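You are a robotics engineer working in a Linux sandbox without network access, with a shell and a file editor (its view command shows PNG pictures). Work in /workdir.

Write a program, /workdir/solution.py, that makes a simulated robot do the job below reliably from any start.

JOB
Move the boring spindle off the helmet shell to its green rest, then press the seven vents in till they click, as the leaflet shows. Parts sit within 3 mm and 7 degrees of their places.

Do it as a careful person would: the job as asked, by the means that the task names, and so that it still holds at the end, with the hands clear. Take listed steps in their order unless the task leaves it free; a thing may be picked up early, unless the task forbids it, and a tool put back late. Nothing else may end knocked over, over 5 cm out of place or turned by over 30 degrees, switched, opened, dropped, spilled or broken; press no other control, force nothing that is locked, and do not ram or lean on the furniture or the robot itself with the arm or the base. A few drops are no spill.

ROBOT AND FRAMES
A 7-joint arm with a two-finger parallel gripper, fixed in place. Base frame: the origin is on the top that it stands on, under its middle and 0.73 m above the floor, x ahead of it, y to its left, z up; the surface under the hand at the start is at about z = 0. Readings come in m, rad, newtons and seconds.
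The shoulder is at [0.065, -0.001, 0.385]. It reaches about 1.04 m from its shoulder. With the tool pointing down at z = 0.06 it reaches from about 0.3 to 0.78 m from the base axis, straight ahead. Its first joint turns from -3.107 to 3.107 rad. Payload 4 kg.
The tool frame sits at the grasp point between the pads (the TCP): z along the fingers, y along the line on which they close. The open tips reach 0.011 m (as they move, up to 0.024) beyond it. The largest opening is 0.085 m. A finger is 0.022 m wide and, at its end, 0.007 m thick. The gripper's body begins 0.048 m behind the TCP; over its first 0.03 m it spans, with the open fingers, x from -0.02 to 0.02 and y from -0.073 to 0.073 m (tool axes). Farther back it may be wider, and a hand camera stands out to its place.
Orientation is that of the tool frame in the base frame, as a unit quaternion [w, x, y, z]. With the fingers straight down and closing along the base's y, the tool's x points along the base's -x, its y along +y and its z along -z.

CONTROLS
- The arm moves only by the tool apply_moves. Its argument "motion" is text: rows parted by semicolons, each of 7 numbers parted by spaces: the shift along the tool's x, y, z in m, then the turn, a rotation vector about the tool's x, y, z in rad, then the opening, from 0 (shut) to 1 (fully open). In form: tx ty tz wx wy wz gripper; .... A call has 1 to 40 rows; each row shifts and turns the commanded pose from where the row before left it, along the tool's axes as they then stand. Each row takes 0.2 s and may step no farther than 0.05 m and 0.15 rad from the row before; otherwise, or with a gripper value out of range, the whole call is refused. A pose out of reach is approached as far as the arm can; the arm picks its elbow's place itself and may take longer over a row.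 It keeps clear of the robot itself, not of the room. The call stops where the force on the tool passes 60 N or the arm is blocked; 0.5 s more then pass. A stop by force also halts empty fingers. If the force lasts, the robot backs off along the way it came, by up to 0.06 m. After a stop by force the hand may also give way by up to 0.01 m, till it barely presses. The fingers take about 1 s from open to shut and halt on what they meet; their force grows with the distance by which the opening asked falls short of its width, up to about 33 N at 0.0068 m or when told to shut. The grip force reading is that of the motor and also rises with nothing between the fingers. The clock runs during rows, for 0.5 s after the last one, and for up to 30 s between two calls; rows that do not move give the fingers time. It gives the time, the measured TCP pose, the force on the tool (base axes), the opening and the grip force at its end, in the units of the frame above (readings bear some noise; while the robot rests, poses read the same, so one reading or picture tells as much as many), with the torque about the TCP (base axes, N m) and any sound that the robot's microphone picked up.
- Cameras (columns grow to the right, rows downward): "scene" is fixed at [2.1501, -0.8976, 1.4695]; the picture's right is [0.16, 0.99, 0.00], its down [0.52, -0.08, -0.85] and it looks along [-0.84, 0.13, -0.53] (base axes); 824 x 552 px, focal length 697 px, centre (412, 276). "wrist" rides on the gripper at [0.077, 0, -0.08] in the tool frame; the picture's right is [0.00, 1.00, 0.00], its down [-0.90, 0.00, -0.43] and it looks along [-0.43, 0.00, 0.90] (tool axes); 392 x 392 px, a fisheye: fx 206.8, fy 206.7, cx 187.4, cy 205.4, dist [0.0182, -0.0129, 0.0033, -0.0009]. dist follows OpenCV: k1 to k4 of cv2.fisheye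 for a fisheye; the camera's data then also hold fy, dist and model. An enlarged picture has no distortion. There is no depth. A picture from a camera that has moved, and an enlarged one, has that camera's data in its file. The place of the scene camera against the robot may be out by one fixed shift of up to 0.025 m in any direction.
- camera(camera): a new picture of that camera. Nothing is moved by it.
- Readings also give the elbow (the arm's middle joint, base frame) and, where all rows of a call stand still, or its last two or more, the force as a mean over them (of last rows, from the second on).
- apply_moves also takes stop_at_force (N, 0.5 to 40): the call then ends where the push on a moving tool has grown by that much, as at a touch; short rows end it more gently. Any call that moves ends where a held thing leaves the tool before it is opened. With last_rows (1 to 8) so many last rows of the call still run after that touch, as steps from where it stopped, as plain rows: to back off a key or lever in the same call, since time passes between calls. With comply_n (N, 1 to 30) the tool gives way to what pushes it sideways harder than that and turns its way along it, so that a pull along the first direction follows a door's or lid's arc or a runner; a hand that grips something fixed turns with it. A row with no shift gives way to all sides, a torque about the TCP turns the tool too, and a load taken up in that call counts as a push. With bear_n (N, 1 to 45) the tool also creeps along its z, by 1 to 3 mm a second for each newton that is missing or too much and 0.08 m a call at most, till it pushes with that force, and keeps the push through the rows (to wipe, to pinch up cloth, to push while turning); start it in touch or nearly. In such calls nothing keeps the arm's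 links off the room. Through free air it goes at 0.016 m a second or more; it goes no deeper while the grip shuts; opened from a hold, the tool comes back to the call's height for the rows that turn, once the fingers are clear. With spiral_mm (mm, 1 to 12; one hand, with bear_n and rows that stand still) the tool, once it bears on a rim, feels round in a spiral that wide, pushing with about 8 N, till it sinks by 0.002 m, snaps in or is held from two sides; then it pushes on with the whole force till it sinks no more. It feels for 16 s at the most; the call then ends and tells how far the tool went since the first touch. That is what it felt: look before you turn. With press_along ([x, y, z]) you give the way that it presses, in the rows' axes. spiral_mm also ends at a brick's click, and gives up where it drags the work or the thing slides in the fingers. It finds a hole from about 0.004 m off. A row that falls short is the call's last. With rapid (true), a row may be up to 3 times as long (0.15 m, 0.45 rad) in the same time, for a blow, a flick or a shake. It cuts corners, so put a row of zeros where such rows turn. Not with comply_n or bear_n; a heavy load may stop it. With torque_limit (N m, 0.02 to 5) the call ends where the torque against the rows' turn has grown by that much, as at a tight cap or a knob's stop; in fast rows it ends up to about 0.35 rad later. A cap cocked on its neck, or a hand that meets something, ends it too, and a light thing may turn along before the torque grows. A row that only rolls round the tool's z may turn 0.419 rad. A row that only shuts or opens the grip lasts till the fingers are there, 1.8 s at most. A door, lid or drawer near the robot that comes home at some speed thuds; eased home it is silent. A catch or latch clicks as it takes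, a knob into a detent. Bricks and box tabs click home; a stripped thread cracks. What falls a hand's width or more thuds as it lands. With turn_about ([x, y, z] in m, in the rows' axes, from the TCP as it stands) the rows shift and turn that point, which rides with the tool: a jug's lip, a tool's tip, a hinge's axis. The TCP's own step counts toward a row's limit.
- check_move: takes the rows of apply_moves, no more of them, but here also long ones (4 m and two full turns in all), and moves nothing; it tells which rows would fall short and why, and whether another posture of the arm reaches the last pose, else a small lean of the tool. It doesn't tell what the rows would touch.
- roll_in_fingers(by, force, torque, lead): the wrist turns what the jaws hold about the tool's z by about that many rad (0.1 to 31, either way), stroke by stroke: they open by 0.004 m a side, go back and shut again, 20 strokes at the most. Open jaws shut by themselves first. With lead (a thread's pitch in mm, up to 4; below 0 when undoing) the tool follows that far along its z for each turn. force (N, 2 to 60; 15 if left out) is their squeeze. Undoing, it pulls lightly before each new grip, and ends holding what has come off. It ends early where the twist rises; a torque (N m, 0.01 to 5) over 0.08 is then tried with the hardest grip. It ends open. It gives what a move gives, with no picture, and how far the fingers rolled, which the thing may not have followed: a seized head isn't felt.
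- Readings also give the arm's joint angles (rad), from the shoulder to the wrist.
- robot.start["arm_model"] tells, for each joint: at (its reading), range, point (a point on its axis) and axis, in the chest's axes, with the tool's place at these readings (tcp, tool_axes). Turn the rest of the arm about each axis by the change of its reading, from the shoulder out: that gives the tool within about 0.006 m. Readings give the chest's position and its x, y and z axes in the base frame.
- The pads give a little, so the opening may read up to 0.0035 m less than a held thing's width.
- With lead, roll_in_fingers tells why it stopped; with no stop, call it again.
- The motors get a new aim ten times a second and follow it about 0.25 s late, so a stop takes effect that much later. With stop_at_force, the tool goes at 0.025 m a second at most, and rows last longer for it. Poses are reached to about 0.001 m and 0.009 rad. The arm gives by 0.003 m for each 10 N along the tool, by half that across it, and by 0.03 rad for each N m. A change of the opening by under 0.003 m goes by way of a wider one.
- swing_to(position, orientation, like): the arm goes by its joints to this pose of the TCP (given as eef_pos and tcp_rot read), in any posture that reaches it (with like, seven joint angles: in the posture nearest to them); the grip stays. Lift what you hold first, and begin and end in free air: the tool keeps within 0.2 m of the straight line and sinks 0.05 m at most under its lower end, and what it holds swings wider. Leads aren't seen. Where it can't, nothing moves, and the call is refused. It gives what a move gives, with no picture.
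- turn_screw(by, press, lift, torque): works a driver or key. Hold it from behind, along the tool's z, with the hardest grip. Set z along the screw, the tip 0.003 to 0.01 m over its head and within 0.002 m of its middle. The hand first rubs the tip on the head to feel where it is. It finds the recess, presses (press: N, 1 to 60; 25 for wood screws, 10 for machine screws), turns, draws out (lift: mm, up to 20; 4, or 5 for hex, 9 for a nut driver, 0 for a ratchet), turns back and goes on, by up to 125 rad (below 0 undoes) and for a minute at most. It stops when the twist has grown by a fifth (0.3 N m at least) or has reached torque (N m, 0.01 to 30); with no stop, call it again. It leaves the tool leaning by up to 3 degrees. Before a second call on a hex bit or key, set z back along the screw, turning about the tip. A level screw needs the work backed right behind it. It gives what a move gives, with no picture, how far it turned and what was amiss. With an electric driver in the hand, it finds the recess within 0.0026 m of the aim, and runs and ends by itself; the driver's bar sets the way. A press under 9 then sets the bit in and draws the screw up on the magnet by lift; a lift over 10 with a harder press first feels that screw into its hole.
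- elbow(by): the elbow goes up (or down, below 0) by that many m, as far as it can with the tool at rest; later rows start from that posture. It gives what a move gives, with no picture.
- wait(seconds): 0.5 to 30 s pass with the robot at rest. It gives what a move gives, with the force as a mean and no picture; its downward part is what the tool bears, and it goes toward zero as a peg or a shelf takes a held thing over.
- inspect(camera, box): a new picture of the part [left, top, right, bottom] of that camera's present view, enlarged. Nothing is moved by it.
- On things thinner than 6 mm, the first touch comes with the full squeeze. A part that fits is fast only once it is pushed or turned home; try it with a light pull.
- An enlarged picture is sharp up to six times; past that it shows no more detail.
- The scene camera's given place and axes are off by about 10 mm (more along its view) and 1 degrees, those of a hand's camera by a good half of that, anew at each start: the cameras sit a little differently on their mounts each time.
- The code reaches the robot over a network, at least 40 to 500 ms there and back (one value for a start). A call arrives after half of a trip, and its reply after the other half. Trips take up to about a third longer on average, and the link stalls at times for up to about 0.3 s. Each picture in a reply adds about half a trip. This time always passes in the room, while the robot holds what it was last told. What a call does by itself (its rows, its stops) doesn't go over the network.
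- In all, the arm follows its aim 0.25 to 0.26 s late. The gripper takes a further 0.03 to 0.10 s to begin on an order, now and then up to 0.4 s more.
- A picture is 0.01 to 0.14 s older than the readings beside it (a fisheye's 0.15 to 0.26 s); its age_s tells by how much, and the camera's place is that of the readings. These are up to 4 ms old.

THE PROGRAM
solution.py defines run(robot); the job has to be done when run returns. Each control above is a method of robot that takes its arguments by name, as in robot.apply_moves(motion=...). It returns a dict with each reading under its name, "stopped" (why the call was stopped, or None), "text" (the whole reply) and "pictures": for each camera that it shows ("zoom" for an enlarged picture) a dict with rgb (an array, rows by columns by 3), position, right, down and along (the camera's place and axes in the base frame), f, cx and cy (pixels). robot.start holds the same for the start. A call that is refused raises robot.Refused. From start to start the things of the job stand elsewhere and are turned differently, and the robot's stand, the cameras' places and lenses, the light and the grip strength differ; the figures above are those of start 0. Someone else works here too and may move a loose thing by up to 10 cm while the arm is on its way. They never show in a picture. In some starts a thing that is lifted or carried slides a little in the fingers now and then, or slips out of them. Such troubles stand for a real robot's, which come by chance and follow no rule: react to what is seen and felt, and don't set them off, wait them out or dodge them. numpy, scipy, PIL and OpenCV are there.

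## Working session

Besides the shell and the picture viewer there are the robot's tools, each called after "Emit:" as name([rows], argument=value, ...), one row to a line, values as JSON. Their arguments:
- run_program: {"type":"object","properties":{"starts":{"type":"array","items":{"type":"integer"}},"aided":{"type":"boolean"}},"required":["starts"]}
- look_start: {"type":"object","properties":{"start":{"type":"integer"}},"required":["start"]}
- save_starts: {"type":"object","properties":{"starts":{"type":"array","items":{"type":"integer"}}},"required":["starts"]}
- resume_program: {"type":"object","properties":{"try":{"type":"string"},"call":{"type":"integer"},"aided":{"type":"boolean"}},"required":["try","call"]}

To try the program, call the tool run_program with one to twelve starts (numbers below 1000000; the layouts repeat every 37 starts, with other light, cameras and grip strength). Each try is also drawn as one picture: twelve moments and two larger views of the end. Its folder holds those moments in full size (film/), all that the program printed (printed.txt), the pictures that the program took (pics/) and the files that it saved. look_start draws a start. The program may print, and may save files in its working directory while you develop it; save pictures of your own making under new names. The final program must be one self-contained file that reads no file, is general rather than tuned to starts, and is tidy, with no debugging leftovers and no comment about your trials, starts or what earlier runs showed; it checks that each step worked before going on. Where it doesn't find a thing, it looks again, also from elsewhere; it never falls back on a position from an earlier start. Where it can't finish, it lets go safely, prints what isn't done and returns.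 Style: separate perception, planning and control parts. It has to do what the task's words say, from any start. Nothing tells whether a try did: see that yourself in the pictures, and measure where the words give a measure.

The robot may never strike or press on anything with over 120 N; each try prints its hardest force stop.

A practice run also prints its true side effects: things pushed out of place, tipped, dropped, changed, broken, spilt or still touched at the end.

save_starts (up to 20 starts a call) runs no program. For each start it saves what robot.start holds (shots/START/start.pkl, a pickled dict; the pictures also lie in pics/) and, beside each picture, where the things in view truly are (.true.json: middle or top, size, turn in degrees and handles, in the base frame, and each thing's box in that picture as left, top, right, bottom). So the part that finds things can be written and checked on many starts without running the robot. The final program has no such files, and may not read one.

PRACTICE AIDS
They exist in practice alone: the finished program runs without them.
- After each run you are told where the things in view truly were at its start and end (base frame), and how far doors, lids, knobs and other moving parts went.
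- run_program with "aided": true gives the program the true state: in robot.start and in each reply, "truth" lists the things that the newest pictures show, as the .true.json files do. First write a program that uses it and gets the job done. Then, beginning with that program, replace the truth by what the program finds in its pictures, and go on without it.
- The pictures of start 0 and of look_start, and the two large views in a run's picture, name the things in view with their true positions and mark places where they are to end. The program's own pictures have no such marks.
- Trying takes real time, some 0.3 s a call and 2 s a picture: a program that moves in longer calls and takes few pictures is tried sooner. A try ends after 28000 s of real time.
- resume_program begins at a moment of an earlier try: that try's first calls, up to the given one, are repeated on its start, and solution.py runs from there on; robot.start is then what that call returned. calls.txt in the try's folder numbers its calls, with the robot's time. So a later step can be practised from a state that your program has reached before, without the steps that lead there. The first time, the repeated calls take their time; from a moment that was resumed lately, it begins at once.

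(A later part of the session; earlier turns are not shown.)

```bash
cd /workdir && wc -l src/*.py && ls runs | tail -20 && cat src/00_head.py src/10_cam.py
```

```text
  218 src/00_head.py
  124 src/10_cam.py
  100 src/11_calib.py
  202 src/12_vent.py
  156 src/13_spindle.py
  520 src/20_plan.py
  118 src/30_control.py
  538 src/40_job.py
 1976 total
010_start8
011_start10
011_start2
011_start3
011_start5
012_start3
013_start2
014_start8
015_start0
015_start1
015_start10
015_start14
015_start19
015_start2
015_start21
015_start23
015_start27
015_start28
015_start3
015_start5
"""Vented helmet shell: park the boring spindle on its rest, then press the seven vents in.

Sections: geometry, drawings, perception, planning, control, the job.
Lengths are in m and angles in rad; coordinates are the base frame's unless named otherwise.
"""
from dataclasses import dataclass, replace
from itertools import islice

import cv2
import numpy as np
from scipy.ndimage import map_coordinates, maximum_filter
from scipy.optimize import least_squares, minimize
from scipy.sparse.csgraph import dijkstra
from scipy.spatial.transform import Rotation

# ======================================================================================
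# Geometry
# ======================================================================================

EX, EY, UP = np.eye(3)


def dot(a, b):
    return np.einsum("...i,...i->...", a, b)


def norm(v):
    return np.sqrt(dot(v, v))


def unit(v):
    v = np.asarray(v, float)
    return v / np.maximum(norm(v), 1e-12)[..., None]


def angle(a, b):
    return np.arccos(np.clip(dot(unit(a), unit(b)), -1, 1))


def wrap(angles):
    return (angles + np.pi) % (2 * np.pi) - np.pi


def turn(vectors):
    """Rotation matrices of rotation vectors."""
    vectors = np.asarray(vectors, float)
    return Rotation.from_rotvec(vectors.reshape(-1, 3)).as_matrix().reshape(*vectors.shape, 3)


def turn_about(axis, angles):
    return turn(np.multiply.outer(angles, axis))


def turn_onto(a, b):
    """The least rotation that takes direction a onto direction b."""
    axis = np.cross(a, b)
    return turn((unit(axis) if norm(axis) > 1e-9 else across(a)[0]) * angle(a, b))


def across(axis):
    """Two unit vectors square to the axis and to each other; the first one is level."""
    first = unit(np.cross(UP, axis)) if norm(axis[:2]) > 1e-6 else EY
    return first, np.cross(axis, first)


def axes_along(axis):
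    return np.c_[(*across(axis), axis)]


def circle(count):
    return np.linspace(0, 2 * np.pi, count, endpoint=False)


def spokes(axis, count):
    a, b = across(axis)
    return np.outer(np.cos(circle(count)), a) + np.outer(np.sin(circle(count)), b)


def directions(count):
    """Directions all round, pi / count apart."""
    rings = [np.sin(tilt) * spokes(UP, int(2 * count * np.sin(tilt))) + np.cos(tilt) * UP
             for tilt in np.linspace(0, np.pi, count + 1)[1:-1]]
    return np.concatenate([[UP, -UP]] + rings)


def grid(*axes):
    return np.stack(np.meshgrid(*axes, indexing="ij"), -1).reshape(-1, len(axes))


def steps(low, high, step):
    return np.arange(low, high + step / 2, step)


@dataclass(eq=False)
class Frame:
    """A place and three axes (the columns of R)."""
    p: np.ndarray
    R: np.ndarray

    def out(self, local):
        return self.p + np.asarray(local) @ self.R.T

    def local(self, points):
        return (points - self.p) @ self.R

    def shifted(self, by):
        return Frame(self.p + by, self.R)

    def backed(self, distance):
        return self.shifted(-distance * self.R[:, 2])

    def within(self, frame):
        return replace(self, p=frame.local(self.p), R=frame.R.T @ self.R)

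    def out_of(self, frame):
        return replace(self, p=frame.out(self.p), R=frame.R @ self.R)


def level_frame(x, y, yaw):
    return Frame(np.array([x, y, 0.0]), turn(UP * yaw))


@dataclass(eq=False)
class Part:
    """A round thing. For a vent: the middle of its head, and its axis from stem to head."""
    centre: np.ndarray
    axis: np.ndarray
    colour: str = ""
    score: float = 0.0

    def within(self, frame):
        return replace(self, centre=frame.local(self.centre), axis=self.axis @ frame.R)

    def out_of(self, frame):
        return replace(self, centre=frame.out(self.centre), axis=frame.R @ self.axis)

    def shifted(self, by):
        return replace(self, centre=self.centre + by)


# ======================================================================================
# Drawings
# ======================================================================================

# A vent's outline as (radius, height over the middle of its head), from stem to top.
VENT_PROFILE = np.array([(0.0064, -0.0155), (0.0078, -0.0141), (0.0078, -0.0065),
                         (0.012, -0.0065), (0.012, 0.0043), (0.0102, 0.0065)])
VENT_TARGET_RINGS = (0.00233, 0.00424, 0.0055)
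HEAD_RADIUS, HEAD_HALF, STEM_RADIUS, STEM_LENGTH = 0.012, 0.0065, 0.0078, 0.009


def vent_height(axis):
    """How high the middle of a vent's head stands over its lowest point."""
    return np.max(VENT_PROFILE @ [norm(axis[:2]), -axis[2]])


# The jig's frame lies under the crown hole, with x towards the rest and y towards the leaflet.
# The collars are listed in the leaflet's order, each with the colour of its vent.
COLLARS = [Part(np.array(centre), unit(axis), colour) for colour, centre, axis in (
    ("white", (0.0, 0.0, 0.181), (0, 0, 1)),
    ("yellow", (-0.0552, -0.0318, 0.1664), (-0.42, -0.35, 1)),
    ("yellow", (-0.0530, 0.0303, 0.1665), (-0.42, 0.35, 1)),
    ("blue", (-0.0005, -0.0493, 0.1668), (0, -0.68, 1)),
    ("blue", (-0.0005, 0.0519, 0.1665), (0, 0.64, 1)),
    ("red", (0.0488, -0.0288, 0.1668), (0.44, -0.39, 1)),
    ("red", (0.0542, 0.0308, 0.1670), (0.46, 0.32, 1)))]
COLLAR_RADIUS = 0.0134
RACKS = [grid([-0.2285], steps(-0.1106, 0.0994, 0.07), [0.022]),
         grid([0.2923], steps(-0.1053, 0.0347, 0.07), [0.022])]
RACK_HOLE_RADIUS = 0.0083
REST_TOP, REST_RADIUS, REST_DEPTH = np.array([0.1915, 0.0851, 0.146]), 0.024, 0.024
SHELL_CENTRE, SHELL_HALF = np.array([0, 0, 0.025]), np.array([0.145, 0.117, 0.155])
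# Board, jig plate and racks as (x from, x to, y from, y to, top).
SLABS = np.array([(-0.364, 0.396, -0.164, 0.156, 0.010), (-0.163, 0.232, -0.129, 0.131, 0.020),
                  (-0.250, -0.207, -0.132, 0.121, 0.022), (0.271, 0.314, -0.127, 0.056, 0.022)])
CLAMPS = grid([-0.117, 0.111], [-0.097, 0.097], [0.03])
# Convex bodies as faces (outward normal, offset): the leaflet on its stand and the two walls.
SURROUNDINGS = [np.array([(1, 0, 0, -0.105), (0, -0.805, 0.593, -0.130), (0, 0, 1, 0.275)]),
                np.array([(1, 0, 0, -0.60)]), np.array([(0, -1, 0, -0.37)])]

# The spindle's outline as (half width, corner radius, height over the foot of its flange): bit,
# pilot, flange, neck and nose are round; collar, body and cap are square.
SPINDLE_PROFILE = np.array([
    (2.8, 2.8, -16), (2.8, 2.8, -9), (7, 7, -9), (7, 7, 0), (16.6, 16.6, 0), (16.6, 16.6, 4.2),
    (11, 11, 4.2), (11, 11, 16.3), (18.5, 18.5, 16.3), (19.3, 19.3, 37), (21.2, 5, 37),
    (22, 5, 42.6), (21.8, 5, 112.9), (21.3, 6, 136.8), (20.3, 5, 138)]) / 1000
SPINDLE_BIT, SPINDLE_TOP, SPINDLE_WIDTH = 0.016, 0.138, 0.044
SPINDLE_BOX = np.array([(-0.024, -0.024, -SPINDLE_BIT), (0.024, 0.024, SPINDLE_TOP)])
CAP_MIDDLE, SPINDLE_BALANCE = 0.126, 0.075

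# The robot: its links, its joint ranges, and the stand as a box and as upright cylinders
# (x, y, radius, from z, to z).
SHOULDER, UPPER_ARM, FOREARM, HAND_LENGTH = np.array([0.06, 0, 0.3848]), 0.4208, 0.3143, 0.3095
JOINT_LOW = np.array([-3.05, -2.19, -3.05, 0.04, -3.05, -2.04, -3.05])
JOINT_HIGH = np.array([3.05, 2.19, 3.05, 2.53, 3.05, 2.04, 3.05])
STAND_PLATE = np.array([(-0.10, -0.14, 0.07), (0.11, 0.21, 0.10)])
STAND_POSTS = [(0, 0, 0.11, -0.1, 0.07), (0.06, 0, 0.05, 0.1, 0.44),
               (-0.067, 0.167, 0.045, 0.1, 0.13), (-0.067, 0.167, 0.03, 0.1, 0.9),
               (-0.067, 0.167, 0.08, 0.86, 1.2)]
CAMERA = Frame(np.array([0.077, 0, -0.08]), np.c_[EY, unit([-0.9027, 0, -0.4302]),
                                                  unit([-0.4302, 0, 0.9027])])
TOOL_DOWN = np.diag([-1.0, 1.0, -1.0])
PAD_HALF, PAD_TIP, FULL_OPENING = 0.011, 0.024, 0.085


def hand_balls(opening):
    """The hand in the tool frame, as balls (x, y, z, radius) that include a small margin."""
    w = opening / 2
    pad = grid([-PAD_HALF, 0, PAD_HALF], [w, w + 0.007], [PAD_TIP], [0.001])
    side = np.r_[pad, grid([-0.0075, 0.0075], [w + 0.0035], [0.016, 0.004], [0.0055]),
                 [(0, w + 0.007, 0.010, 0.009), (0, w + 0.009, -0.006, 0.013),
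                  (0, w + 0.017, -0.027, 0.023), (0, 0.045, -0.055, 0.027),
                  (0, 0.043, -0.082, 0.028), (0, 0.015, -0.072, 0.03),
                  (-0.042, 0.012, -0.102, 0.03), (0.055, 0.028, -0.152, 0.034)]]
    middle = grid([0], [0], steps(-0.31, -0.11, 0.04), [0.052])
    return np.r_[side, side * [1, -1, 1, 1], middle, [(0.08, 0, -0.096, 0.036)]]


# ======================================================================================
# Perception
# ======================================================================================

class Picture:
    """An image with its camera. `mount` is the camera's error: a shift and a turn."""

    def __init__(self, data, mount=np.zeros(6)):
        self.data = data
        self.rgb = np.asarray(data["rgb"], np.float32)
        axes = Rotation.from_matrix(np.c_[data["right"], data["down"], data["along"]])
        self.given = Frame(np.array(data["position"], float), axes.as_matrix())
        self.camera = Frame(self.given.out(mount[:3]), self.given.R @ turn(mount[3:]))
        self.focal = np.array([data["f"], data.get("fy", data["f"])])
        self.middle = np.array([data["cx"], data["cy"]]) - 0.5
        self.fisheye = data.get("model") == "fisheye"

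    def _stretch(self, theta):
        return np.polyval(np.r_[self.data["dist"][::-1], 1], theta ** 2)

    def project(self, points):
        v = self.camera.local(points)
        if not self.fisheye:
            return v[..., :2] / np.maximum(v[..., 2:], 1e-6) * self.focal + self.middle
        theta = np.arctan2(norm(v[..., :2]), v[..., 2])
        return unit(v[..., :2]) * (theta * self._stretch(theta))[..., None] * self.focal + self.middle

    def rays(self, pixels):
        xy = (np.asarray(pixels, float) - self.middle) / self.focal
        if not self.fisheye:
            return unit(np.concatenate([xy, np.ones_like(xy[..., :1])], -1)) @ self.camera.R.T
        theta = norm(xy)
        for _ in range(6):
            theta = norm(xy) / self._stretch(theta)
        theta = theta[..., None]
        return np.concatenate([unit(xy) * np.sin(theta), np.cos(theta)], -1) @ self.camera.R.T

    def on_plane(self, pixels, height):
        rays = self.rays(pixels)
        return self.camera.p + rays * (height - self.camera.p[2]) / rays[..., 2:]

    def pixel_size(self, points):
        return norm(points - self.camera.p) / self.focal[0]

    def shows(self, points, radius):
        """Whether things of that radius at the points lie wholly within the picture."""
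        pixels, border = self.project(points), (radius / self.pixel_size(points))[..., None]
        size = np.array(self.rgb.shape[1::-1])
        return np.all((pixels > border) & (pixels < size - border), -1)

    def colours(self, points):
        """The colours seen at an (n, m, 3) array of points."""
        pixels = self.project(points).astype(np.float32)
        return cv2.remap(self.rgb, pixels, None, cv2.INTER_LINEAR, borderMode=cv2.BORDER_REPLICATE)

    def plane(self, centre, a, b, offsets):
        """The picture as painted on the plane through the centre; a runs along its rows."""
        return self.colours(centre + offsets[None, :, None] * a + offsets[:, None, None] * b)

    def patch(self, point, step, half):
        """A pinhole picture aimed at the point, with `step` m to a pixel there."""
        along = unit(point - self.camera.p)
        right = unit(np.cross(self.camera.R[:, 1], along))
        down = np.cross(along, right)
        fine = max(1, round(step / self.pixel_size(point)))
        size = 2 * int(half / step)
        offsets = (np.arange(size * fine) + 0.5 - size * fine / 2) * step / fine
        rgb = cv2.resize(self.plane(point, right, down, offsets), (size, size),
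                         interpolation=cv2.INTER_AREA)
        return Picture(dict(rgb=rgb, position=self.camera.p, right=right, down=down, along=along,
                            f=norm(point - self.camera.p) / step, cx=size / 2, cy=size / 2))


def sample(image, pixels):
    return map_coordinates(image, [pixels[..., 1], pixels[..., 0]], order=1, mode="nearest")


HUES = {"red": (0, 14), "orange": (21, 11), "yellow": (50, 16), "green": (140, 30), "blue": (220, 28)}


def has_colour(rgb, name):
    hue, saturation, value = np.moveaxis(cv2.cvtColor(rgb / 255, cv2.COLOR_RGB2HSV), -1, 0)
    if name == "white":
        return (saturation < 0.3) & (value > 0.15)
    middle, width = HUES[name]
    return (np.abs((hue - middle + 180) % 360 - 180) < width) & (saturation > 0.35) & (value > 0.12)


def blobs(picture, colour):
    """The patches of a colour: a picture of their numbers, their widths and their middles."""
    mask = cv2.morphologyEx(has_colour(picture.rgb, colour).astype(np.uint8), cv2.MORPH_OPEN,
                            np.ones((3, 3), np.uint8))
    _, numbers, stats, middles = cv2.connectedComponentsWithStats(mask)
    return numbers - 1, np.sqrt(stats[1:, cv2.CC_STAT_AREA]), middles[1:]


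def sightings(picture, colour, width, low, high):
    """Where there may be a thing of that colour and width, between two heights: (place, misfit)."""
    found = []
    for pixels, middle in zip(*blobs(picture, colour)[1:]):
        ray = picture.rays(middle)
        height = picture.camera.p[2] + ray[2] * picture.focal[0] * width / pixels
        place = picture.on_plane(middle, np.clip(height, low, high))
        misfit = abs(np.log(pixels * picture.pixel_size(place) / width))
        if ray[2] < -0.1 and misfit < 0.6:
            found.append((place, misfit))
    return found


def find_jig(picture):
    """The jig's frame, roughly, from the spindle's orange cap and the green rest; or None."""
    cap_height, rest_height = COLLARS[0].centre[2] + CAP_MIDDLE, REST_TOP[2] - REST_DEPTH / 3
    best, least = None, np.inf
    for cap, cap_misfit in sightings(picture, "orange", SPINDLE_WIDTH, cap_height, cap_height):
        for rest, rest_misfit in sightings(picture, "green", 0.04, rest_height, rest_height):
            span = (rest - cap)[:2]
            stretch = abs(norm(span) - norm(REST_TOP[:2]))
            misfit = cap_misfit + rest_misfit + stretch / 0.03
            if stretch < 0.035 and misfit < least:
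                yaw = np.arctan2(span[1], span[0]) - np.arctan2(REST_TOP[1], REST_TOP[0])
                best, least = level_frame(cap[0], cap[1], yaw), misfit
    return best
```

```bash
cd /workdir && cat src/11_calib.py src/12_vent.py
```

```text
# The round marks that the camera is calibrated on, in groups that are fixed to each other:
# (marks, their radius, how far the group may stand from its drawn place).
MARKS = [([collar], COLLAR_RADIUS, 0.0007) for collar in COLLARS[1:]]
MARKS += [([Part(hole, UP) for hole in holes], RACK_HOLE_RADIUS, 0.002) for holes in RACKS]
MARKS += [([Part(REST_TOP, UP, "green")], REST_RADIUS, 0.002)]


@dataclass
class Survey:
    """What is known of the fixed things: the jig's frame, the camera's mounting error, and how
    far each group of marks stands from its drawn place."""
    jig: Frame
    mount: np.ndarray
    offsets: np.ndarray

    def numbers(self):
        yaw = np.arctan2(self.jig.R[1, 0], self.jig.R[0, 0])
        return np.r_[self.jig.p[:2], yaw, self.mount, self.offsets.ravel()]

    @staticmethod
    def from_numbers(x):
        return Survey(level_frame(*x[:3]), x[3:9], x[9:].reshape(-1, 2))

    def discs(self):
        """The marks in the base frame, with their radii."""
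        return [(mark.shifted(offset @ across(mark.axis)).out_of(self.jig), radius)
                for (marks, radius, _), offset in zip(MARKS, self.offsets) for mark in marks]

    def collars(self):
        return [COLLARS[0].out_of(self.jig)] + [disc for disc, _ in self.discs()[:len(COLLARS) - 1]]

    def seat(self, number):
        """Where the vent of that number is to sit."""
        collar = self.collars()[number]
        return collar.shifted(collar.axis * HEAD_HALF)

    def rest(self):
        return self.discs()[-1][0].centre


def sight_disc(picture, disc, radius, reach):
    """The pixel of the middle of a dark or green disc that is within `reach` of its place."""
    step, band = 0.0004, np.clip(reach / 5, 0.001, 0.003)
    a, b = across(disc.axis)
    n, m = int(reach / step), int((radius + 2 * band) / step)
    rgb = np.log(picture.plane(disc.centre, a, b, np.arange(-n - m, n + m + 1) * step) + 20)
    shade = rgb[..., 0] - rgb[..., 1] if disc.colour == "green" else rgb.mean(-1)
    offsets = np.arange(-m, m + 1) * step
    beyond = (np.hypot(*np.meshgrid(offsets, offsets)) - radius) / band
    kernel = beyond * np.exp(-beyond ** 2)
    kernel /= np.where(kernel > 0, kernel[kernel > 0].sum(), -kernel[kernel < 0].sum())
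    contrast = cv2.matchTemplate(shade, kernel.astype(np.float32), cv2.TM_CCORR)
    _, top, _, (u, v) = cv2.minMaxLoc(contrast)
    if top < 0.12 or not (0 < u < 2 * n and 0 < v < 2 * n):
        return None
    du, dv = ((high - low) / (2 * (2 * top - low - high) + 1e-9) for low, high in
              (contrast[v, [u - 1, u + 1]], contrast[[v - 1, v + 1], u]))
    return picture.project(disc.centre + step * ((u - n + du) * a + (v - n + dv) * b))


def adjust(survey, views, reach, tolerance, before, spread):
    """Sight the discs in the views (picture data, which discs are unhidden in it) and fit the
    survey to them, within about `spread` of the one before. Returns it and the sightings' misses."""
    seen = []
    for data, unhidden in views:
        picture = Picture(data, survey.mount)
        for index, (disc, radius) in enumerate(survey.discs()):
            facing = angle(disc.axis, picture.camera.p - disc.centre) < 0.85
            if unhidden[index] and facing and picture.shows(disc.centre, radius + 0.004):
                pixel = sight_disc(picture, disc, radius, reach)
                if pixel is not None:
                    seen.append((index, picture.given.p, picture.given.R,
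                                 picture.rays(pixel) @ picture.camera.R))
    if len(seen) < 2:
        return survey, np.full(1, np.inf)
    index, eyes, axes, rays = (np.array(column) for column in zip(*seen))

    def misses(x):
        guess = Survey.from_numbers(x)
        points = np.array([disc.centre for disc, _ in guess.discs()])[index]
        ahead = np.einsum("ni,nij->nj", points - eyes, axes) - guess.mount[:3]
        return np.cross(ahead @ turn(guess.mount[3:]), rays)

    def strain(x):
        return np.r_[misses(x).ravel() / tolerance, 0.3 * wrap(x - before.numbers()) / spread]

    fit = least_squares(strain, survey.numbers(), loss="cauchy", x_scale=0.01)
    return Survey.from_numbers(fit.x), norm(misses(fit.x))


# How far a survey's numbers may be out: at first, and when only the jig may have been nudged.
UNKNOWN = np.r_[[1] * 3, [0.008] * 3, [0.015] * 3, np.repeat([play for _, _, play in MARKS], 2)]
NUDGED = np.r_[0.02, 0.02, 0.03, UNKNOWN[3:] / 300]


def calibrate(before, views, spread):
    survey = before
    for reach, tolerance in ((0.024, 0.004), (0.010, 0.0015), (0.004, 0.0005), (0.003, 0.0004)):
        survey, misses = adjust(survey, views, reach, tolerance, before, spread)
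    return survey, misses
def hidden_by_cylinder(points, eye, radius, low, high):
    """Whether a cylinder on the z axis lies between the points and the eye."""
    ray = eye - points
    rise = np.where(np.abs(ray[:, 2]) < 1e-9, 1e-9, ray[:, 2])
    t0, t1 = np.sort([(low - points[:, 2]) / rise, (high - points[:, 2]) / rise], axis=0)
    t0 = np.maximum(t0, 0)
    t = np.clip(-dot(points[:, :2], ray[:, :2]) / (dot(ray[:, :2], ray[:, :2]) + 1e-12), t0, t1)
    return (t1 > t0) & (norm(points[:, :2] + ray[:, :2] * t[:, None]) < radius)


def vent_outline():
    """Points on the vent's circular edges in its own frame: their tangents, the normals of
    the two faces that meet there, and how clearly each edge shows."""
    profile = np.r_[[(0, VENT_PROFILE[0, 1])], VENT_PROFILE, [(0, HEAD_HALF)]]
    faces = unit(np.diff(profile, axis=0))[:, ::-1] * [1, -1]
    edges = [(*corner, faces[i], faces[i + 1], 1.0) for i, corner in enumerate(VENT_PROFILE)]
    edges[2] = (*VENT_PROFILE[2], faces[3], faces[3], 0.3)
    edges += [(r, HEAD_HALF, faces[-1], faces[-1], 1.0) for r in VENT_TARGET_RINGS]
    parts = []
    for r, h, face_a, face_b, weight in edges:
        out = spokes(UP, int(r * 5000))
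        parts.append((out * r + UP * h, np.cross(UP, out), out * face_a[0] + UP * face_a[1],
                      out * face_b[0] + UP * face_b[1], np.full(len(out), weight)))
    return [np.concatenate(column) for column in zip(*parts)]


VENT_OUTLINE = vent_outline()


class Vent(Part):
    def moved(self, change):
        return replace(self.shifted(change[:3]), axis=turn(change[3:]) @ self.axis)

    def edges(self, eye):
        """Points, tangents and weights of the edges that are seen from the eye."""
        frame = Frame(self.centre, axes_along(self.axis))
        eye = frame.local(eye)
        points, tangents, face_a, face_b, weights = VENT_OUTLINE
        sight = unit(eye - points)
        seen = np.maximum(dot(sight, face_a), dot(sight, face_b)) > 0.03
        points, tangents, weights = points[seen], tangents[seen], weights[seen]
        for (radius, low), (_, high) in (VENT_PROFILE[1:3], VENT_PROFILE[3:5]):
            if norm(eye[:2]) > 2 * radius:
                graze = np.arccos(radius / norm(eye[:2]))
                for bearing in np.arctan2(eye[1], eye[0]) + np.array([graze, -graze]):
                    side = grid([radius * np.cos(bearing)], [radius * np.sin(bearing)],
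                                np.linspace(low, high, 10)[1:-1])
                    points, tangents = np.r_[points, side], np.r_[tangents, np.tile(UP, (8, 1))]
                    weights = np.r_[weights, np.ones(8)]
        on_stem = (norm(points[:, :2]) < STEM_RADIUS + 1e-4) & (points[:, 2] < 0)
        seen = ~(on_stem & hidden_by_cylinder(points, eye, HEAD_RADIUS, 1e-4 - HEAD_HALF, 0.005))
        seen &= ~hidden_by_cylinder(points, eye, STEM_RADIUS - 2e-4, VENT_PROFILE[1, 1], -HEAD_HALF)
        return frame.out(points[seen]), tangents[seen] @ frame.R.T, weights[seen]


class EdgeMap:
    """The strength and direction of the colour edges of a patch."""

    def __init__(self, patch, blur, spread):
        self.patch = patch
        image = cv2.GaussianBlur(np.log(patch.rgb + 30), (0, 0), blur)
        gx, gy = (cv2.Sobel(image, cv2.CV_32F, *order, scale=0.125) for order in ((1, 0), (0, 1)))
        tensor = np.dstack([dot(gx, gx) - dot(gy, gy), 2 * dot(gx, gy), dot(gx, gx) + dot(gy, gy)])
        self.tensor = cv2.GaussianBlur(tensor, (0, 0), 0.5)
        floor = max(0.02 ** 2, 4 * np.median(self.tensor[..., 2]))
        self.direction = cv2.GaussianBlur(self.tensor[..., :2] / (self.tensor[..., 2:] + floor),
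                                          (0, 0), spread)

    def outline(self, thing):
        """A thing's edges in the patch: points, pixels, normals, doubled normals, weights."""
        points, tangents, weights = thing.edges(self.patch.camera.p)
        pixels = self.patch.project(points)
        along = self.patch.project(points + tangents * 1e-4) - pixels
        normals = unit(along)[:, ::-1] * [1, -1]
        doubled = np.c_[normals[:, 0] ** 2 - normals[:, 1] ** 2, 2 * normals[:, 0] * normals[:, 1]]
        weights = weights * norm(along)
        return points, pixels, normals, doubled, weights / weights.sum()

    def score(self, thing):
        """From 0 (chance) to 1: how well the picture's edges follow the thing's, in the
        direction in which they do so least."""
        _, pixels, normals, doubled, weights = self.outline(thing)
        support = sum(sample(self.direction[..., k], pixels) * doubled[:, k] for k in (0, 1))
        shares = weights[:, None] * (normals @ spokes(UP, 12)[:6, :2].T) ** 4
        return float(np.min(support @ shares / shares.sum(0)))

    def slide(self, vent, reach):
        """The vent shifted across the view, by `reach` at most, to where it fits best."""
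        _, pixels, _, doubled, weights = self.outline(vent)
        step = self.patch.pixel_size(vent.centre)
        n = int(reach / step)
        pixels = np.round(pixels).astype(int)
        low, size = pixels.min(0), np.ptp(pixels, axis=0) + 1
        template = np.zeros((size[1], size[0], 2), np.float32)
        np.add.at(template, tuple((pixels - low).T[::-1]), doubled * weights[:, None])
        window = cv2.warpAffine(self.direction, np.c_[np.eye(2), n - low], size + 2 * n)
        _, score, _, peak = cv2.minMaxLoc(cv2.matchTemplate(window, template, cv2.TM_CCORR))
        shift = self.patch.camera.R[:, :2] @ (np.array(peak) - n) * step
        return replace(vent, centre=vent.centre + shift, score=score)

    def enclosure(self, step):
        """For each pixel, how fully edges surround it at about a vent's radius."""
        strength = np.sqrt(np.maximum(self.tensor[..., 2], 0))
        floor = max(0.012, 2.5 * np.median(strength))
        n, sides = int(0.017 / step), []
        for dx, dy, _ in spokes(UP, 12):
            energy = (self.tensor @ np.float32([dx * dx - dy * dy, 2 * dx * dy, 1])) / 2
            ray = np.zeros((2 * n + 1, 2 * n + 1), np.uint8)
            for distance in np.arange(0.0085 / step, n):
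                ray[round(n + dy * distance), round(n + dx * distance)] = 1
            sides.append(cv2.dilate(energy / (energy + floor ** 2), ray, borderValue=0))
        return cv2.GaussianBlur(np.sort(sides, axis=0)[:4].mean(0), (0, 0), 0.0015 / step)

    def pull(self, thing, reach, ways):
        """For each point on a thing's edges: how far off the nearest edge of the picture is
        (in pixels), how clear that is, and how far each way of moving the thing takes it there."""
        points, pixels, normals, doubled, weights = self.outline(thing)
        offsets = np.linspace(-reach, reach, 21)
        line = pixels[:, None] + normals[:, None] * offsets[:, None]
        strength = sum(sample(self.tensor[..., k], line) * doubled[:, k, None] for k in (0, 1))
        strength = np.sqrt(np.maximum(strength, 0))
        peaks = (strength[:, 1:-1] >= strength[:, :-2]) & (strength[:, 1:-1] > strength[:, 2:])
        merit = peaks * np.sqrt(strength[:, 1:-1]) * np.exp(-(offsets[1:-1] / reach) ** 2)
        best, rows = merit.argmax(1) + 1, np.arange(len(pixels))
        before, top, after = (strength[rows, best + k] for k in (-1, 0, 1))
        found = peaks[rows, best - 1]
        bend = np.where(found, 2 * top - before - after, 1) + 1e-9
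        moves = [way[:3] + np.cross(way[3:], points - thing.centre) for way in ways]
        slopes = [dot(self.patch.project(points + move * 1e-3) - pixels, normals) * 1e3
                  for move in moves]
        return (offsets[best] + 0.05 * reach * (after - before) / bend,
                weights * found * top ** 2 / (top ** 2 + 0.015 ** 2), np.transpose(slopes))


def settle(maps, thing, reaches, ways):
    """Draw a thing's edges onto the nearest ones of the edge maps. `ways` are the small shifts
    and turns that it may make, `reaches` how many pixels to look, round by round."""
    for reach in reaches:
        pulls = [edges.pull(thing, reach, ways) for edges in maps]
        miss, weights, slopes = map(np.concatenate, zip(*pulls))
        change = np.zeros(len(ways))
        for _ in range(4):
            trust = weights / (1 + ((miss - slopes @ change) / (0.3 * reach)) ** 2)
            normal = slopes.T @ (slopes * trust[:, None]) + 0.002 * np.eye(len(ways))
            change = np.linalg.solve(normal, slopes.T @ (miss * trust))
        thing = thing.moved(change @ ways)
    return replace(thing, score=np.mean([edges.score(thing) for edges in maps]))


def best_of(things):
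    return max(things, key=lambda thing: thing.score)


def fit_vent(picture, point, axes, reach):
    """The vent that fits the picture best, within `reach` of the point, starting from these axes."""
    coarse = EdgeMap(picture.patch(point, 0.0005, reach + 0.024), 0.8, 0.9)
    rivals = []
    for vent in sorted((coarse.slide(Vent(point, axis), reach) for axis in axes),
                       key=lambda v: -v.score):
        if len(rivals) < 5 and all(angle(vent.axis, other.axis) > 0.3 for other in rivals):
            rivals.append(vent)
    step = np.clip(0.7 * picture.pixel_size(point), 0.00015, 0.0004)
    reaches = np.array([1.2, 1.0, 0.8, 0.6, 0.5, 0.4, 0.4]) * 1e-3 / step
    best = best_of(settle([EdgeMap(picture.patch(vent.centre, step, 0.025), 1.0, 0.6)], vent,
                          reaches, np.diag([0.001] * 3 + [0.1] * 3)) for vent in rivals)
    return replace(best, colour=vent_colour(picture, best))


def vent_colour(picture, vent):
    sight = unit(vent.centre - picture.camera.p)
    rgb = picture.colours(vent.centre + np.multiply.outer(steps(0.003, 0.009, 0.002), spokes(sight, 16)))
    shares = {colour: has_colour(rgb, colour).mean() for colour in ("white", "yellow", "blue", "red")}
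    colour = max(shares, key=shares.get)
    return colour if shares[colour] > 0.5 else ""


ALL_AXES = directions(8)
SURE, LIKELY = 0.5, 0.3


def find_vents(picture, cells, holes):
    """What may be vents at the cells (places where a vent's head could be), best first.
    Empty rack holes, which look much like a stem, are left out."""
    step, middle = 0.0008, cells.mean(0)
    patch = picture.patch(middle, step, norm(cells - middle).max() + 0.04)
    enclosure = EdgeMap(patch, 0.8, 0.9).enclosure(step)
    peaks = np.argwhere((enclosure == maximum_filter(enclosure, 25)) & (enclosure > 0.6))
    inside, outside = (np.median(picture.colours(holes[:, None] + r * spokes(UP, 12)).max(-1), 1)
                       for r in (0.005, 0.016))
    empty = patch.project(holes[inside < 0.55 * outside])
    cell_pixels, found = patch.project(cells), []
    for row, column in sorted(peaks.tolist(), key=lambda peak: -enclosure[tuple(peak)]):
        cell = cells[norm(cell_pixels - (column, row)).argmin()]
        point = patch.on_plane((column, row), cell[2])
        if norm(point - cell) < 0.02 and picture.shows(point, 0.012) and len(found) < 8:
            vent = fit_vent(picture, point, ALL_AXES, 0.007)
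            hole = vent.colour == "white" and any(norm(empty - patch.project(vent.centre)) < 0.012 / step)
            if vent.colour and vent.score > LIKELY and not hole:
                found.append(vent)
    return sorted(found, key=lambda v: -v.score)
```

```bash
cd /workdir && cat src/13_spindle.py src/30_control.py
```

```text
def spindle_rings():
    """Points on the spindle's rings in its own frame, ring by ring: their outward directions,
    and the normals of the faces under and over them."""
    corner = np.linspace(0, np.pi / 2, 7)
    turns = np.concatenate([k * np.pi / 2 + np.r_[corner, [np.pi / 2] * 7] for k in range(4)])
    out = np.c_[np.cos(turns), np.sin(turns), 0 * turns]
    quarter = np.c_[np.r_[[1] * 7, np.linspace(1, -1, 9)[1:-1]], np.ones(14), np.zeros(14)]
    core = np.concatenate([quarter @ turn(UP * k * np.pi / 2).T for k in range(4)])
    half, radius, height = SPINDLE_PROFILE.T[..., None, None]
    points = core * (half - radius) + out * radius + UP * height
    line = np.r_[[(0, -SPINDLE_BIT)], SPINDLE_PROFILE[:, ::2], [(0, SPINDLE_TOP)]]
    widening, rise = unit(np.diff(line, axis=0)).T[..., None, None]
    faces = out * rise - UP * widening
    return points, np.broadcast_to(out, points.shape), faces[:-1], faces[1:]


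RING_POINTS, RING_OUT, RING_UNDER, RING_OVER = spindle_rings()
RING_LENGTHS = norm(np.roll(RING_POINTS, 1, 1) - np.roll(RING_POINTS, -1, 1)) / 2


def spindle_distance(local):
    """About how far points in the spindle's own frame are from it."""
    half, radius = (np.interp(local[..., 2], SPINDLE_PROFILE[:, 2], column)
                    for column in SPINDLE_PROFILE.T[:2])
    aside = norm(np.maximum(np.abs(local[..., :2]) - (half - radius)[..., None], 0)) - radius
    return np.maximum(aside, np.maximum(local[..., 2] - SPINDLE_TOP, -SPINDLE_BIT - local[..., 2]))


@dataclass(eq=False)
class Spindle(Frame):
    """The spindle's frame: the foot of its flange, with z towards the cap."""
    score: float = 0.0

    @property
    def centre(self):
        return self.out(SPINDLE_BALANCE * UP)

    @property
    def cap(self):
        return self.out(CAP_MIDDLE * UP)

    def moved(self, change):
        R = turn(change[3:]) @ self.R
        return replace(self, p=self.centre + change[:3] - SPINDLE_BALANCE * R[:, 2], R=R)

    def edges(self, eye):
        """Points, tangents and weights of the edges that are seen from the eye."""
        eye = self.local(eye)
        sight = unit(eye - RING_POINTS)
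        under, over = dot(sight, RING_UNDER) > 0.03, dot(sight, RING_OVER) > 0.03
        clearness = np.where(under & over, 0.15, 1.0)
        clearness[[-4, -3]] = 1
        seen = under | over
        points, tangents = [RING_POINTS[seen]], [np.cross(UP, RING_OUT[seen])]
        weights = [(clearness * RING_LENGTHS)[seen]]
        for low, high in zip(RING_POINTS, RING_POINTS[1:]):
            length = high[0, 2] - low[0, 2]
            if length > 0.003:
                bearings = np.cross(unit((low - eye) * [1, 1, 0]), unit(eye * [1, 1, 0]))[:, 2]
                count = int(length / 0.003)
                for k in (bearings.argmin(), bearings.argmax()):
                    points.append(np.linspace(low[k], high[k], count + 2)[1:-1])
                    tangents.append(np.tile(UP, (count, 1)))
                    weights.append(np.full(count, 0.003))
        points, tangents, weights = map(np.concatenate, (points, tangents, weights))
        rays = points[:, None] + unit(eye - points)[:, None] * np.geomspace(0.001, 0.15, 24)[:, None]
        seen = spindle_distance(rays).min(1) > -0.0003
        return self.out(points[seen]), tangents[seen] @ self.R.T, weights[seen]


COMPASS = spokes(UP, 16)[:, :2]
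SPINDLE_TURNS = np.concatenate([axes_along(axis) @ turn_about(UP, circle(6) / 4)
                                for axis in directions(12)])


class CapView:
    """A picture of the spindle near a point: its edges, and the outline of its orange cap."""

    def __init__(self, picture, point):
        self.patch = picture.patch(point, 0.0005, 0.17)
        self.edges = EdgeMap(self.patch, 1.0, 0.8)
        numbers, widths, middles = blobs(self.patch, "orange")
        self.shows_cap = len(widths) > 0 and widths.max() > 20
        if self.shows_cap:
            k = np.argmax(widths - 0.2 * norm(middles - self.patch.middle))
            self.extents = (np.argwhere(numbers == k)[:, ::-1] @ COMPASS.T).max(0) + 0.5
            self.ray = self.patch.rays(middles[k])

    def misses(self, cap, R):
        """By how many pixels a cap at that place, turned so, would reach past the one seen,
        towards each point of the compass."""
        points = RING_POINTS[-3:].reshape(-1, 3) - CAP_MIDDLE * UP
        sight = np.einsum("...i,...ij->...j", self.patch.camera.p - cap, R)[..., None, :] - points
        facing = [dot(sight, faces[-3:].reshape(-1, 3)) > 0 for faces in (RING_UNDER, RING_OVER)]
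        points = cap[..., None, :] + np.any(facing, 0)[..., None] * points @ np.swapaxes(R, -1, -2)
        return (self.patch.project(points) @ COMPASS.T).max(-2) - self.extents

    def misfit(self, cap, R):
        return np.minimum(np.abs(self.misses(cap, R)), 20).mean(-1) / 25 if self.shows_cap else 0.0


def settle_spindle(views, rivals):
    """The one of the rivals that fits the views best after settling."""
    settled = [settle([view.edges for view in views], rival, [12, 9, 6, 4, 3, 2, 2],
                      np.diag([0.001] * 3 + [0.02] * 3)) for rival in rivals]
    return max(settled, key=lambda s: s.score - np.mean([view.misfit(s.cap, s.R) for view in views]))


def meeting_point(eyes, rays):
    """The point nearest to all the rays."""
    flatten = np.eye(3) - rays[:, :, None] * rays[:, None]
    return np.linalg.lstsq(flatten.sum(0), np.einsum("nij,nj->i", flatten, eyes), rcond=None)[0]


def fit_spindle(views):
    """The spindle in any posture, from two or more views of its cap. The cap's outlines give
    the candidates, and the edges of the whole choose among them."""
    def misses(cap, R):
        return np.stack([view.misses(cap, R) for view in views], -2)

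    def under(cap, R):
        return Spindle(cap - CAP_MIDDLE * R[:, 2], R)

    cap = meeting_point(np.array([view.patch.camera.p for view in views]),
                        np.array([view.ray for view in views]))
    unshifted = misses(cap, SPINDLE_TURNS) @ (np.eye(16) - COMPASS @ COMPASS.T / 8)
    rivals = []
    for R in SPINDLE_TURNS[np.argsort(np.abs(unshifted).sum((1, 2)))[:60]]:
        if len(rivals) < 6 and all(angle(R[:, 2], other.R[:, 2]) > 0.4 for other in rivals):
            x = least_squares(lambda x: misses(cap + x[:3], turn(x[3:]) @ R).ravel(), np.zeros(6),
                              loss="soft_l1", x_scale=[0.001] * 3 + [0.05] * 3, max_nfev=20).x
            rivals.append(under(cap + x[:3], turn(x[3:]) @ R))
    best = settle_spindle(views, rivals)
    swung = turn(0.2 * spokes(best.R[:, 2], 6)) @ best.R
    return settle_spindle(views, [best] + [under(best.cap, R) for R in swung])


def spindle_in_hand(picture, tool, held):
    """How the spindle sits in the fingers (tool frame), having slid or swung from `held`."""
    x, z, swing = grid(steps(-0.03, 0.03, 0.003), steps(-0.009, 0.03, 0.003), steps(-0.8, 0.8, 0.08)).T
    swings = turn_about(EY, swing)
    places, turns = tool.out(swings @ held.p + np.c_[x, 0 * x, z]), tool.R @ swings @ held.R
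    expected = held.out_of(tool)
    view = CapView(picture, expected.out(0.11 * UP))
    coarse = EdgeMap(view.patch, 1.5, 4.0)
    points, _, _, doubled, weights = coarse.outline(expected)
    pixels = view.patch.project(places[:, None] + expected.local(points) @ np.swapaxes(turns, 1, 2))
    merit = sum(sample(coarse.direction[..., k], pixels) * doubled[:, k] for k in (0, 1)) @ weights
    merit -= 0.3 * view.misfit(places + CAP_MIDDLE * turns[..., 2], turns)
    rivals = [expected]
    for k in np.argsort(-merit)[:40]:
        if len(rivals) < 7 and all(norm(places[k] - other.p) > 0.008 for other in rivals[1:]):
            rivals.append(Spindle(places[k], turns[k]))
    return settle_spindle([view], rivals).within(tool)
# ======================================================================================
# Control
# ======================================================================================

class Setback(Exception):
    """A step did not work out; it may be tried again."""


class Arm:
    """Moves, grips and takes pictures, and keeps track of the commanded pose (`aim`)."""

    def __init__(self, robot):
        self.robot, self.reply = robot, robot.start
        self.lens = robot.start["pictures"]["wrist"]
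        self.aim, self.opening = self.tool, FULL_OPENING
        self.mount, self.still, self.heard = np.zeros(6), True, ""

    @property
    def tool(self):
        turned = Rotation.from_quat(np.roll(self.reply["tcp_rot"], -1))
        return Frame(np.array(self.reply["eef_pos"], float), turned.as_matrix())

    @property
    def posture(self):
        return posture_at(self.tool, np.array(self.reply["joint angles"], float))

    @property
    def width(self):
        return self.reply["gripper_width"]

    @property
    def holding(self):
        return self.opening == 0 and self.width > 0.012

    def _note(self, reply, goal):
        """Take in a move's reply; whether the move got to its goal."""
        self.reply, self.still = reply, False
        self.heard += reply["text"].partition("heard:")[2].partition("\n")[0]
        self.aim, miss = goal, goal.local(self.tool.p)
        if reply["stopped"] or norm(miss) > 0.004 + 0.0003 * norm(np.array(reply["contact_force"])) \
                or np.trace(goal.R.T @ self.tool.R) < 1 + 2 * np.cos(0.05):
            self.aim = self.tool
        log(f"   move {goal.p} miss {(self.tool.p - goal.p) * 1000} F {reply['contact_force']} w {self.width} q {reply['joint angles']} t {reply['time_s']}", (reply["stopped"] or "")[:60], *[h.split("\n")[0] for h in reply["text"].split("heard:")[1:]])  #dbg
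        return self.aim is goal

    def _rows(self, goal, step, start=None):
        start = start or self.aim
        shift, twist = goal.p - start.p, Rotation.from_matrix(start.R.T @ goal.R).as_rotvec()
        count = int(np.clip(np.ceil(max(norm(shift) / step, norm(twist) / 0.1)), 1, 40))
        return ";".join(" ".join(f"{value:.6f}" for value in (
            *(shift / count @ start.R @ turn(twist * k / count)), *(twist / count),
            self.opening / FULL_OPENING)) for k in range(count))

    def line(self, goal, step=0.025, **options):
        """Move straight to the goal, `step` m to a row; whether it got there."""
        return self._note(self.robot.apply_moves(motion=self._rows(goal, step), **options), goal)

    def can_reach(self, goal):
        return not self.robot.check_move(motion=self._rows(goal, 0.025)).get("would fall short")

    def swing(self, start, goal):
        """Move by the joints from one posture to another; whether it got there."""
        way = tool_at(np.linspace(start, goal, 9))
        bulge = norm(np.cross(way.p - way.p[0], unit(way.p[-1] - way.p[0]))).max()
        if bulge > 0.12 or way.p[:, 2].min() < way.p[[0, -1], 2].min() - 0.025:
            return self.swing(start, (start + goal) / 2) and self.swing((start + goal) / 2, goal)
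        poses = [Frame(p, R) for p, R in zip(way.p[1:], way.R[1:])]
        try:
            reply = self.robot.swing_to(
                position=poses[-1].p.tolist(), like=goal.tolist(),
                orientation=np.roll(Rotation.from_matrix(poses[-1].R).as_quat(), 1).tolist())
        except self.robot.Refused:
            log("   refused", goal)  #dbg
            return all(self.can_reach(pose) and self.line(pose, stop_at_force=10) for pose in poses)
        log("   like", goal, "off", np.abs(np.array(reply["joint angles"]) - goal).max())  #dbg
        return self._note(reply, poses[-1]) and np.abs(reply["joint angles"] - goal).max() < 0.5

    def grip(self, opening):
        if opening != self.opening:
            self.opening, aim = opening, self.aim
            self.line(aim)
            self.aim = self.aim if self.reply["stopped"] else aim

    def feel_in(self, direction, force):
        """Feel round for the hole that a held thing has just missed, and push it in."""
        rows = ";".join([self._rows(self.aim, 1)] * 5)
        reply = self.robot.apply_moves(motion=rows, bear_n=force, spiral_mm=4,
                                       press_along=(direction @ self.aim.R).tolist())
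        log("   spiral:", reply["text"].partition("first touch")[2][:30])  #dbg
        self._note(reply, self.aim)
        self.aim = self.tool

    def pause(self, seconds):
        self.reply, self.still = self.robot.wait(seconds=seconds), True

    def look(self):
        if not self.still:
            self.pause(0.5)
        return Picture(self.robot.camera(camera="wrist")["pictures"]["wrist"], self.mount)

    def lens_now(self):
        """The wide picture's geometry at the present pose."""
        axes = self.tool.R @ CAMERA.R
        return Picture(dict(self.lens, position=self.tool.out(CAMERA.p), right=axes[:, 0],
                            down=axes[:, 1], along=axes[:, 2]), self.mount)

    def zoom(self, point, half):
        """An enlarged picture that reaches `half` m to each side of the point."""
        if not self.still:
            self.pause(0.5)
        lens = self.lens_now()
        size = np.array(lens.rgb.shape[1::-1])
        half = np.clip(half / lens.pixel_size(point), 30, 130)
        middle = np.clip(lens.project(point), half, size - half)
        box = np.r_[middle - half, middle + half].astype(int).tolist()
        return Picture(self.robot.inspect(camera="wrist", box=box)["pictures"]["zoom"], self.mount)
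```

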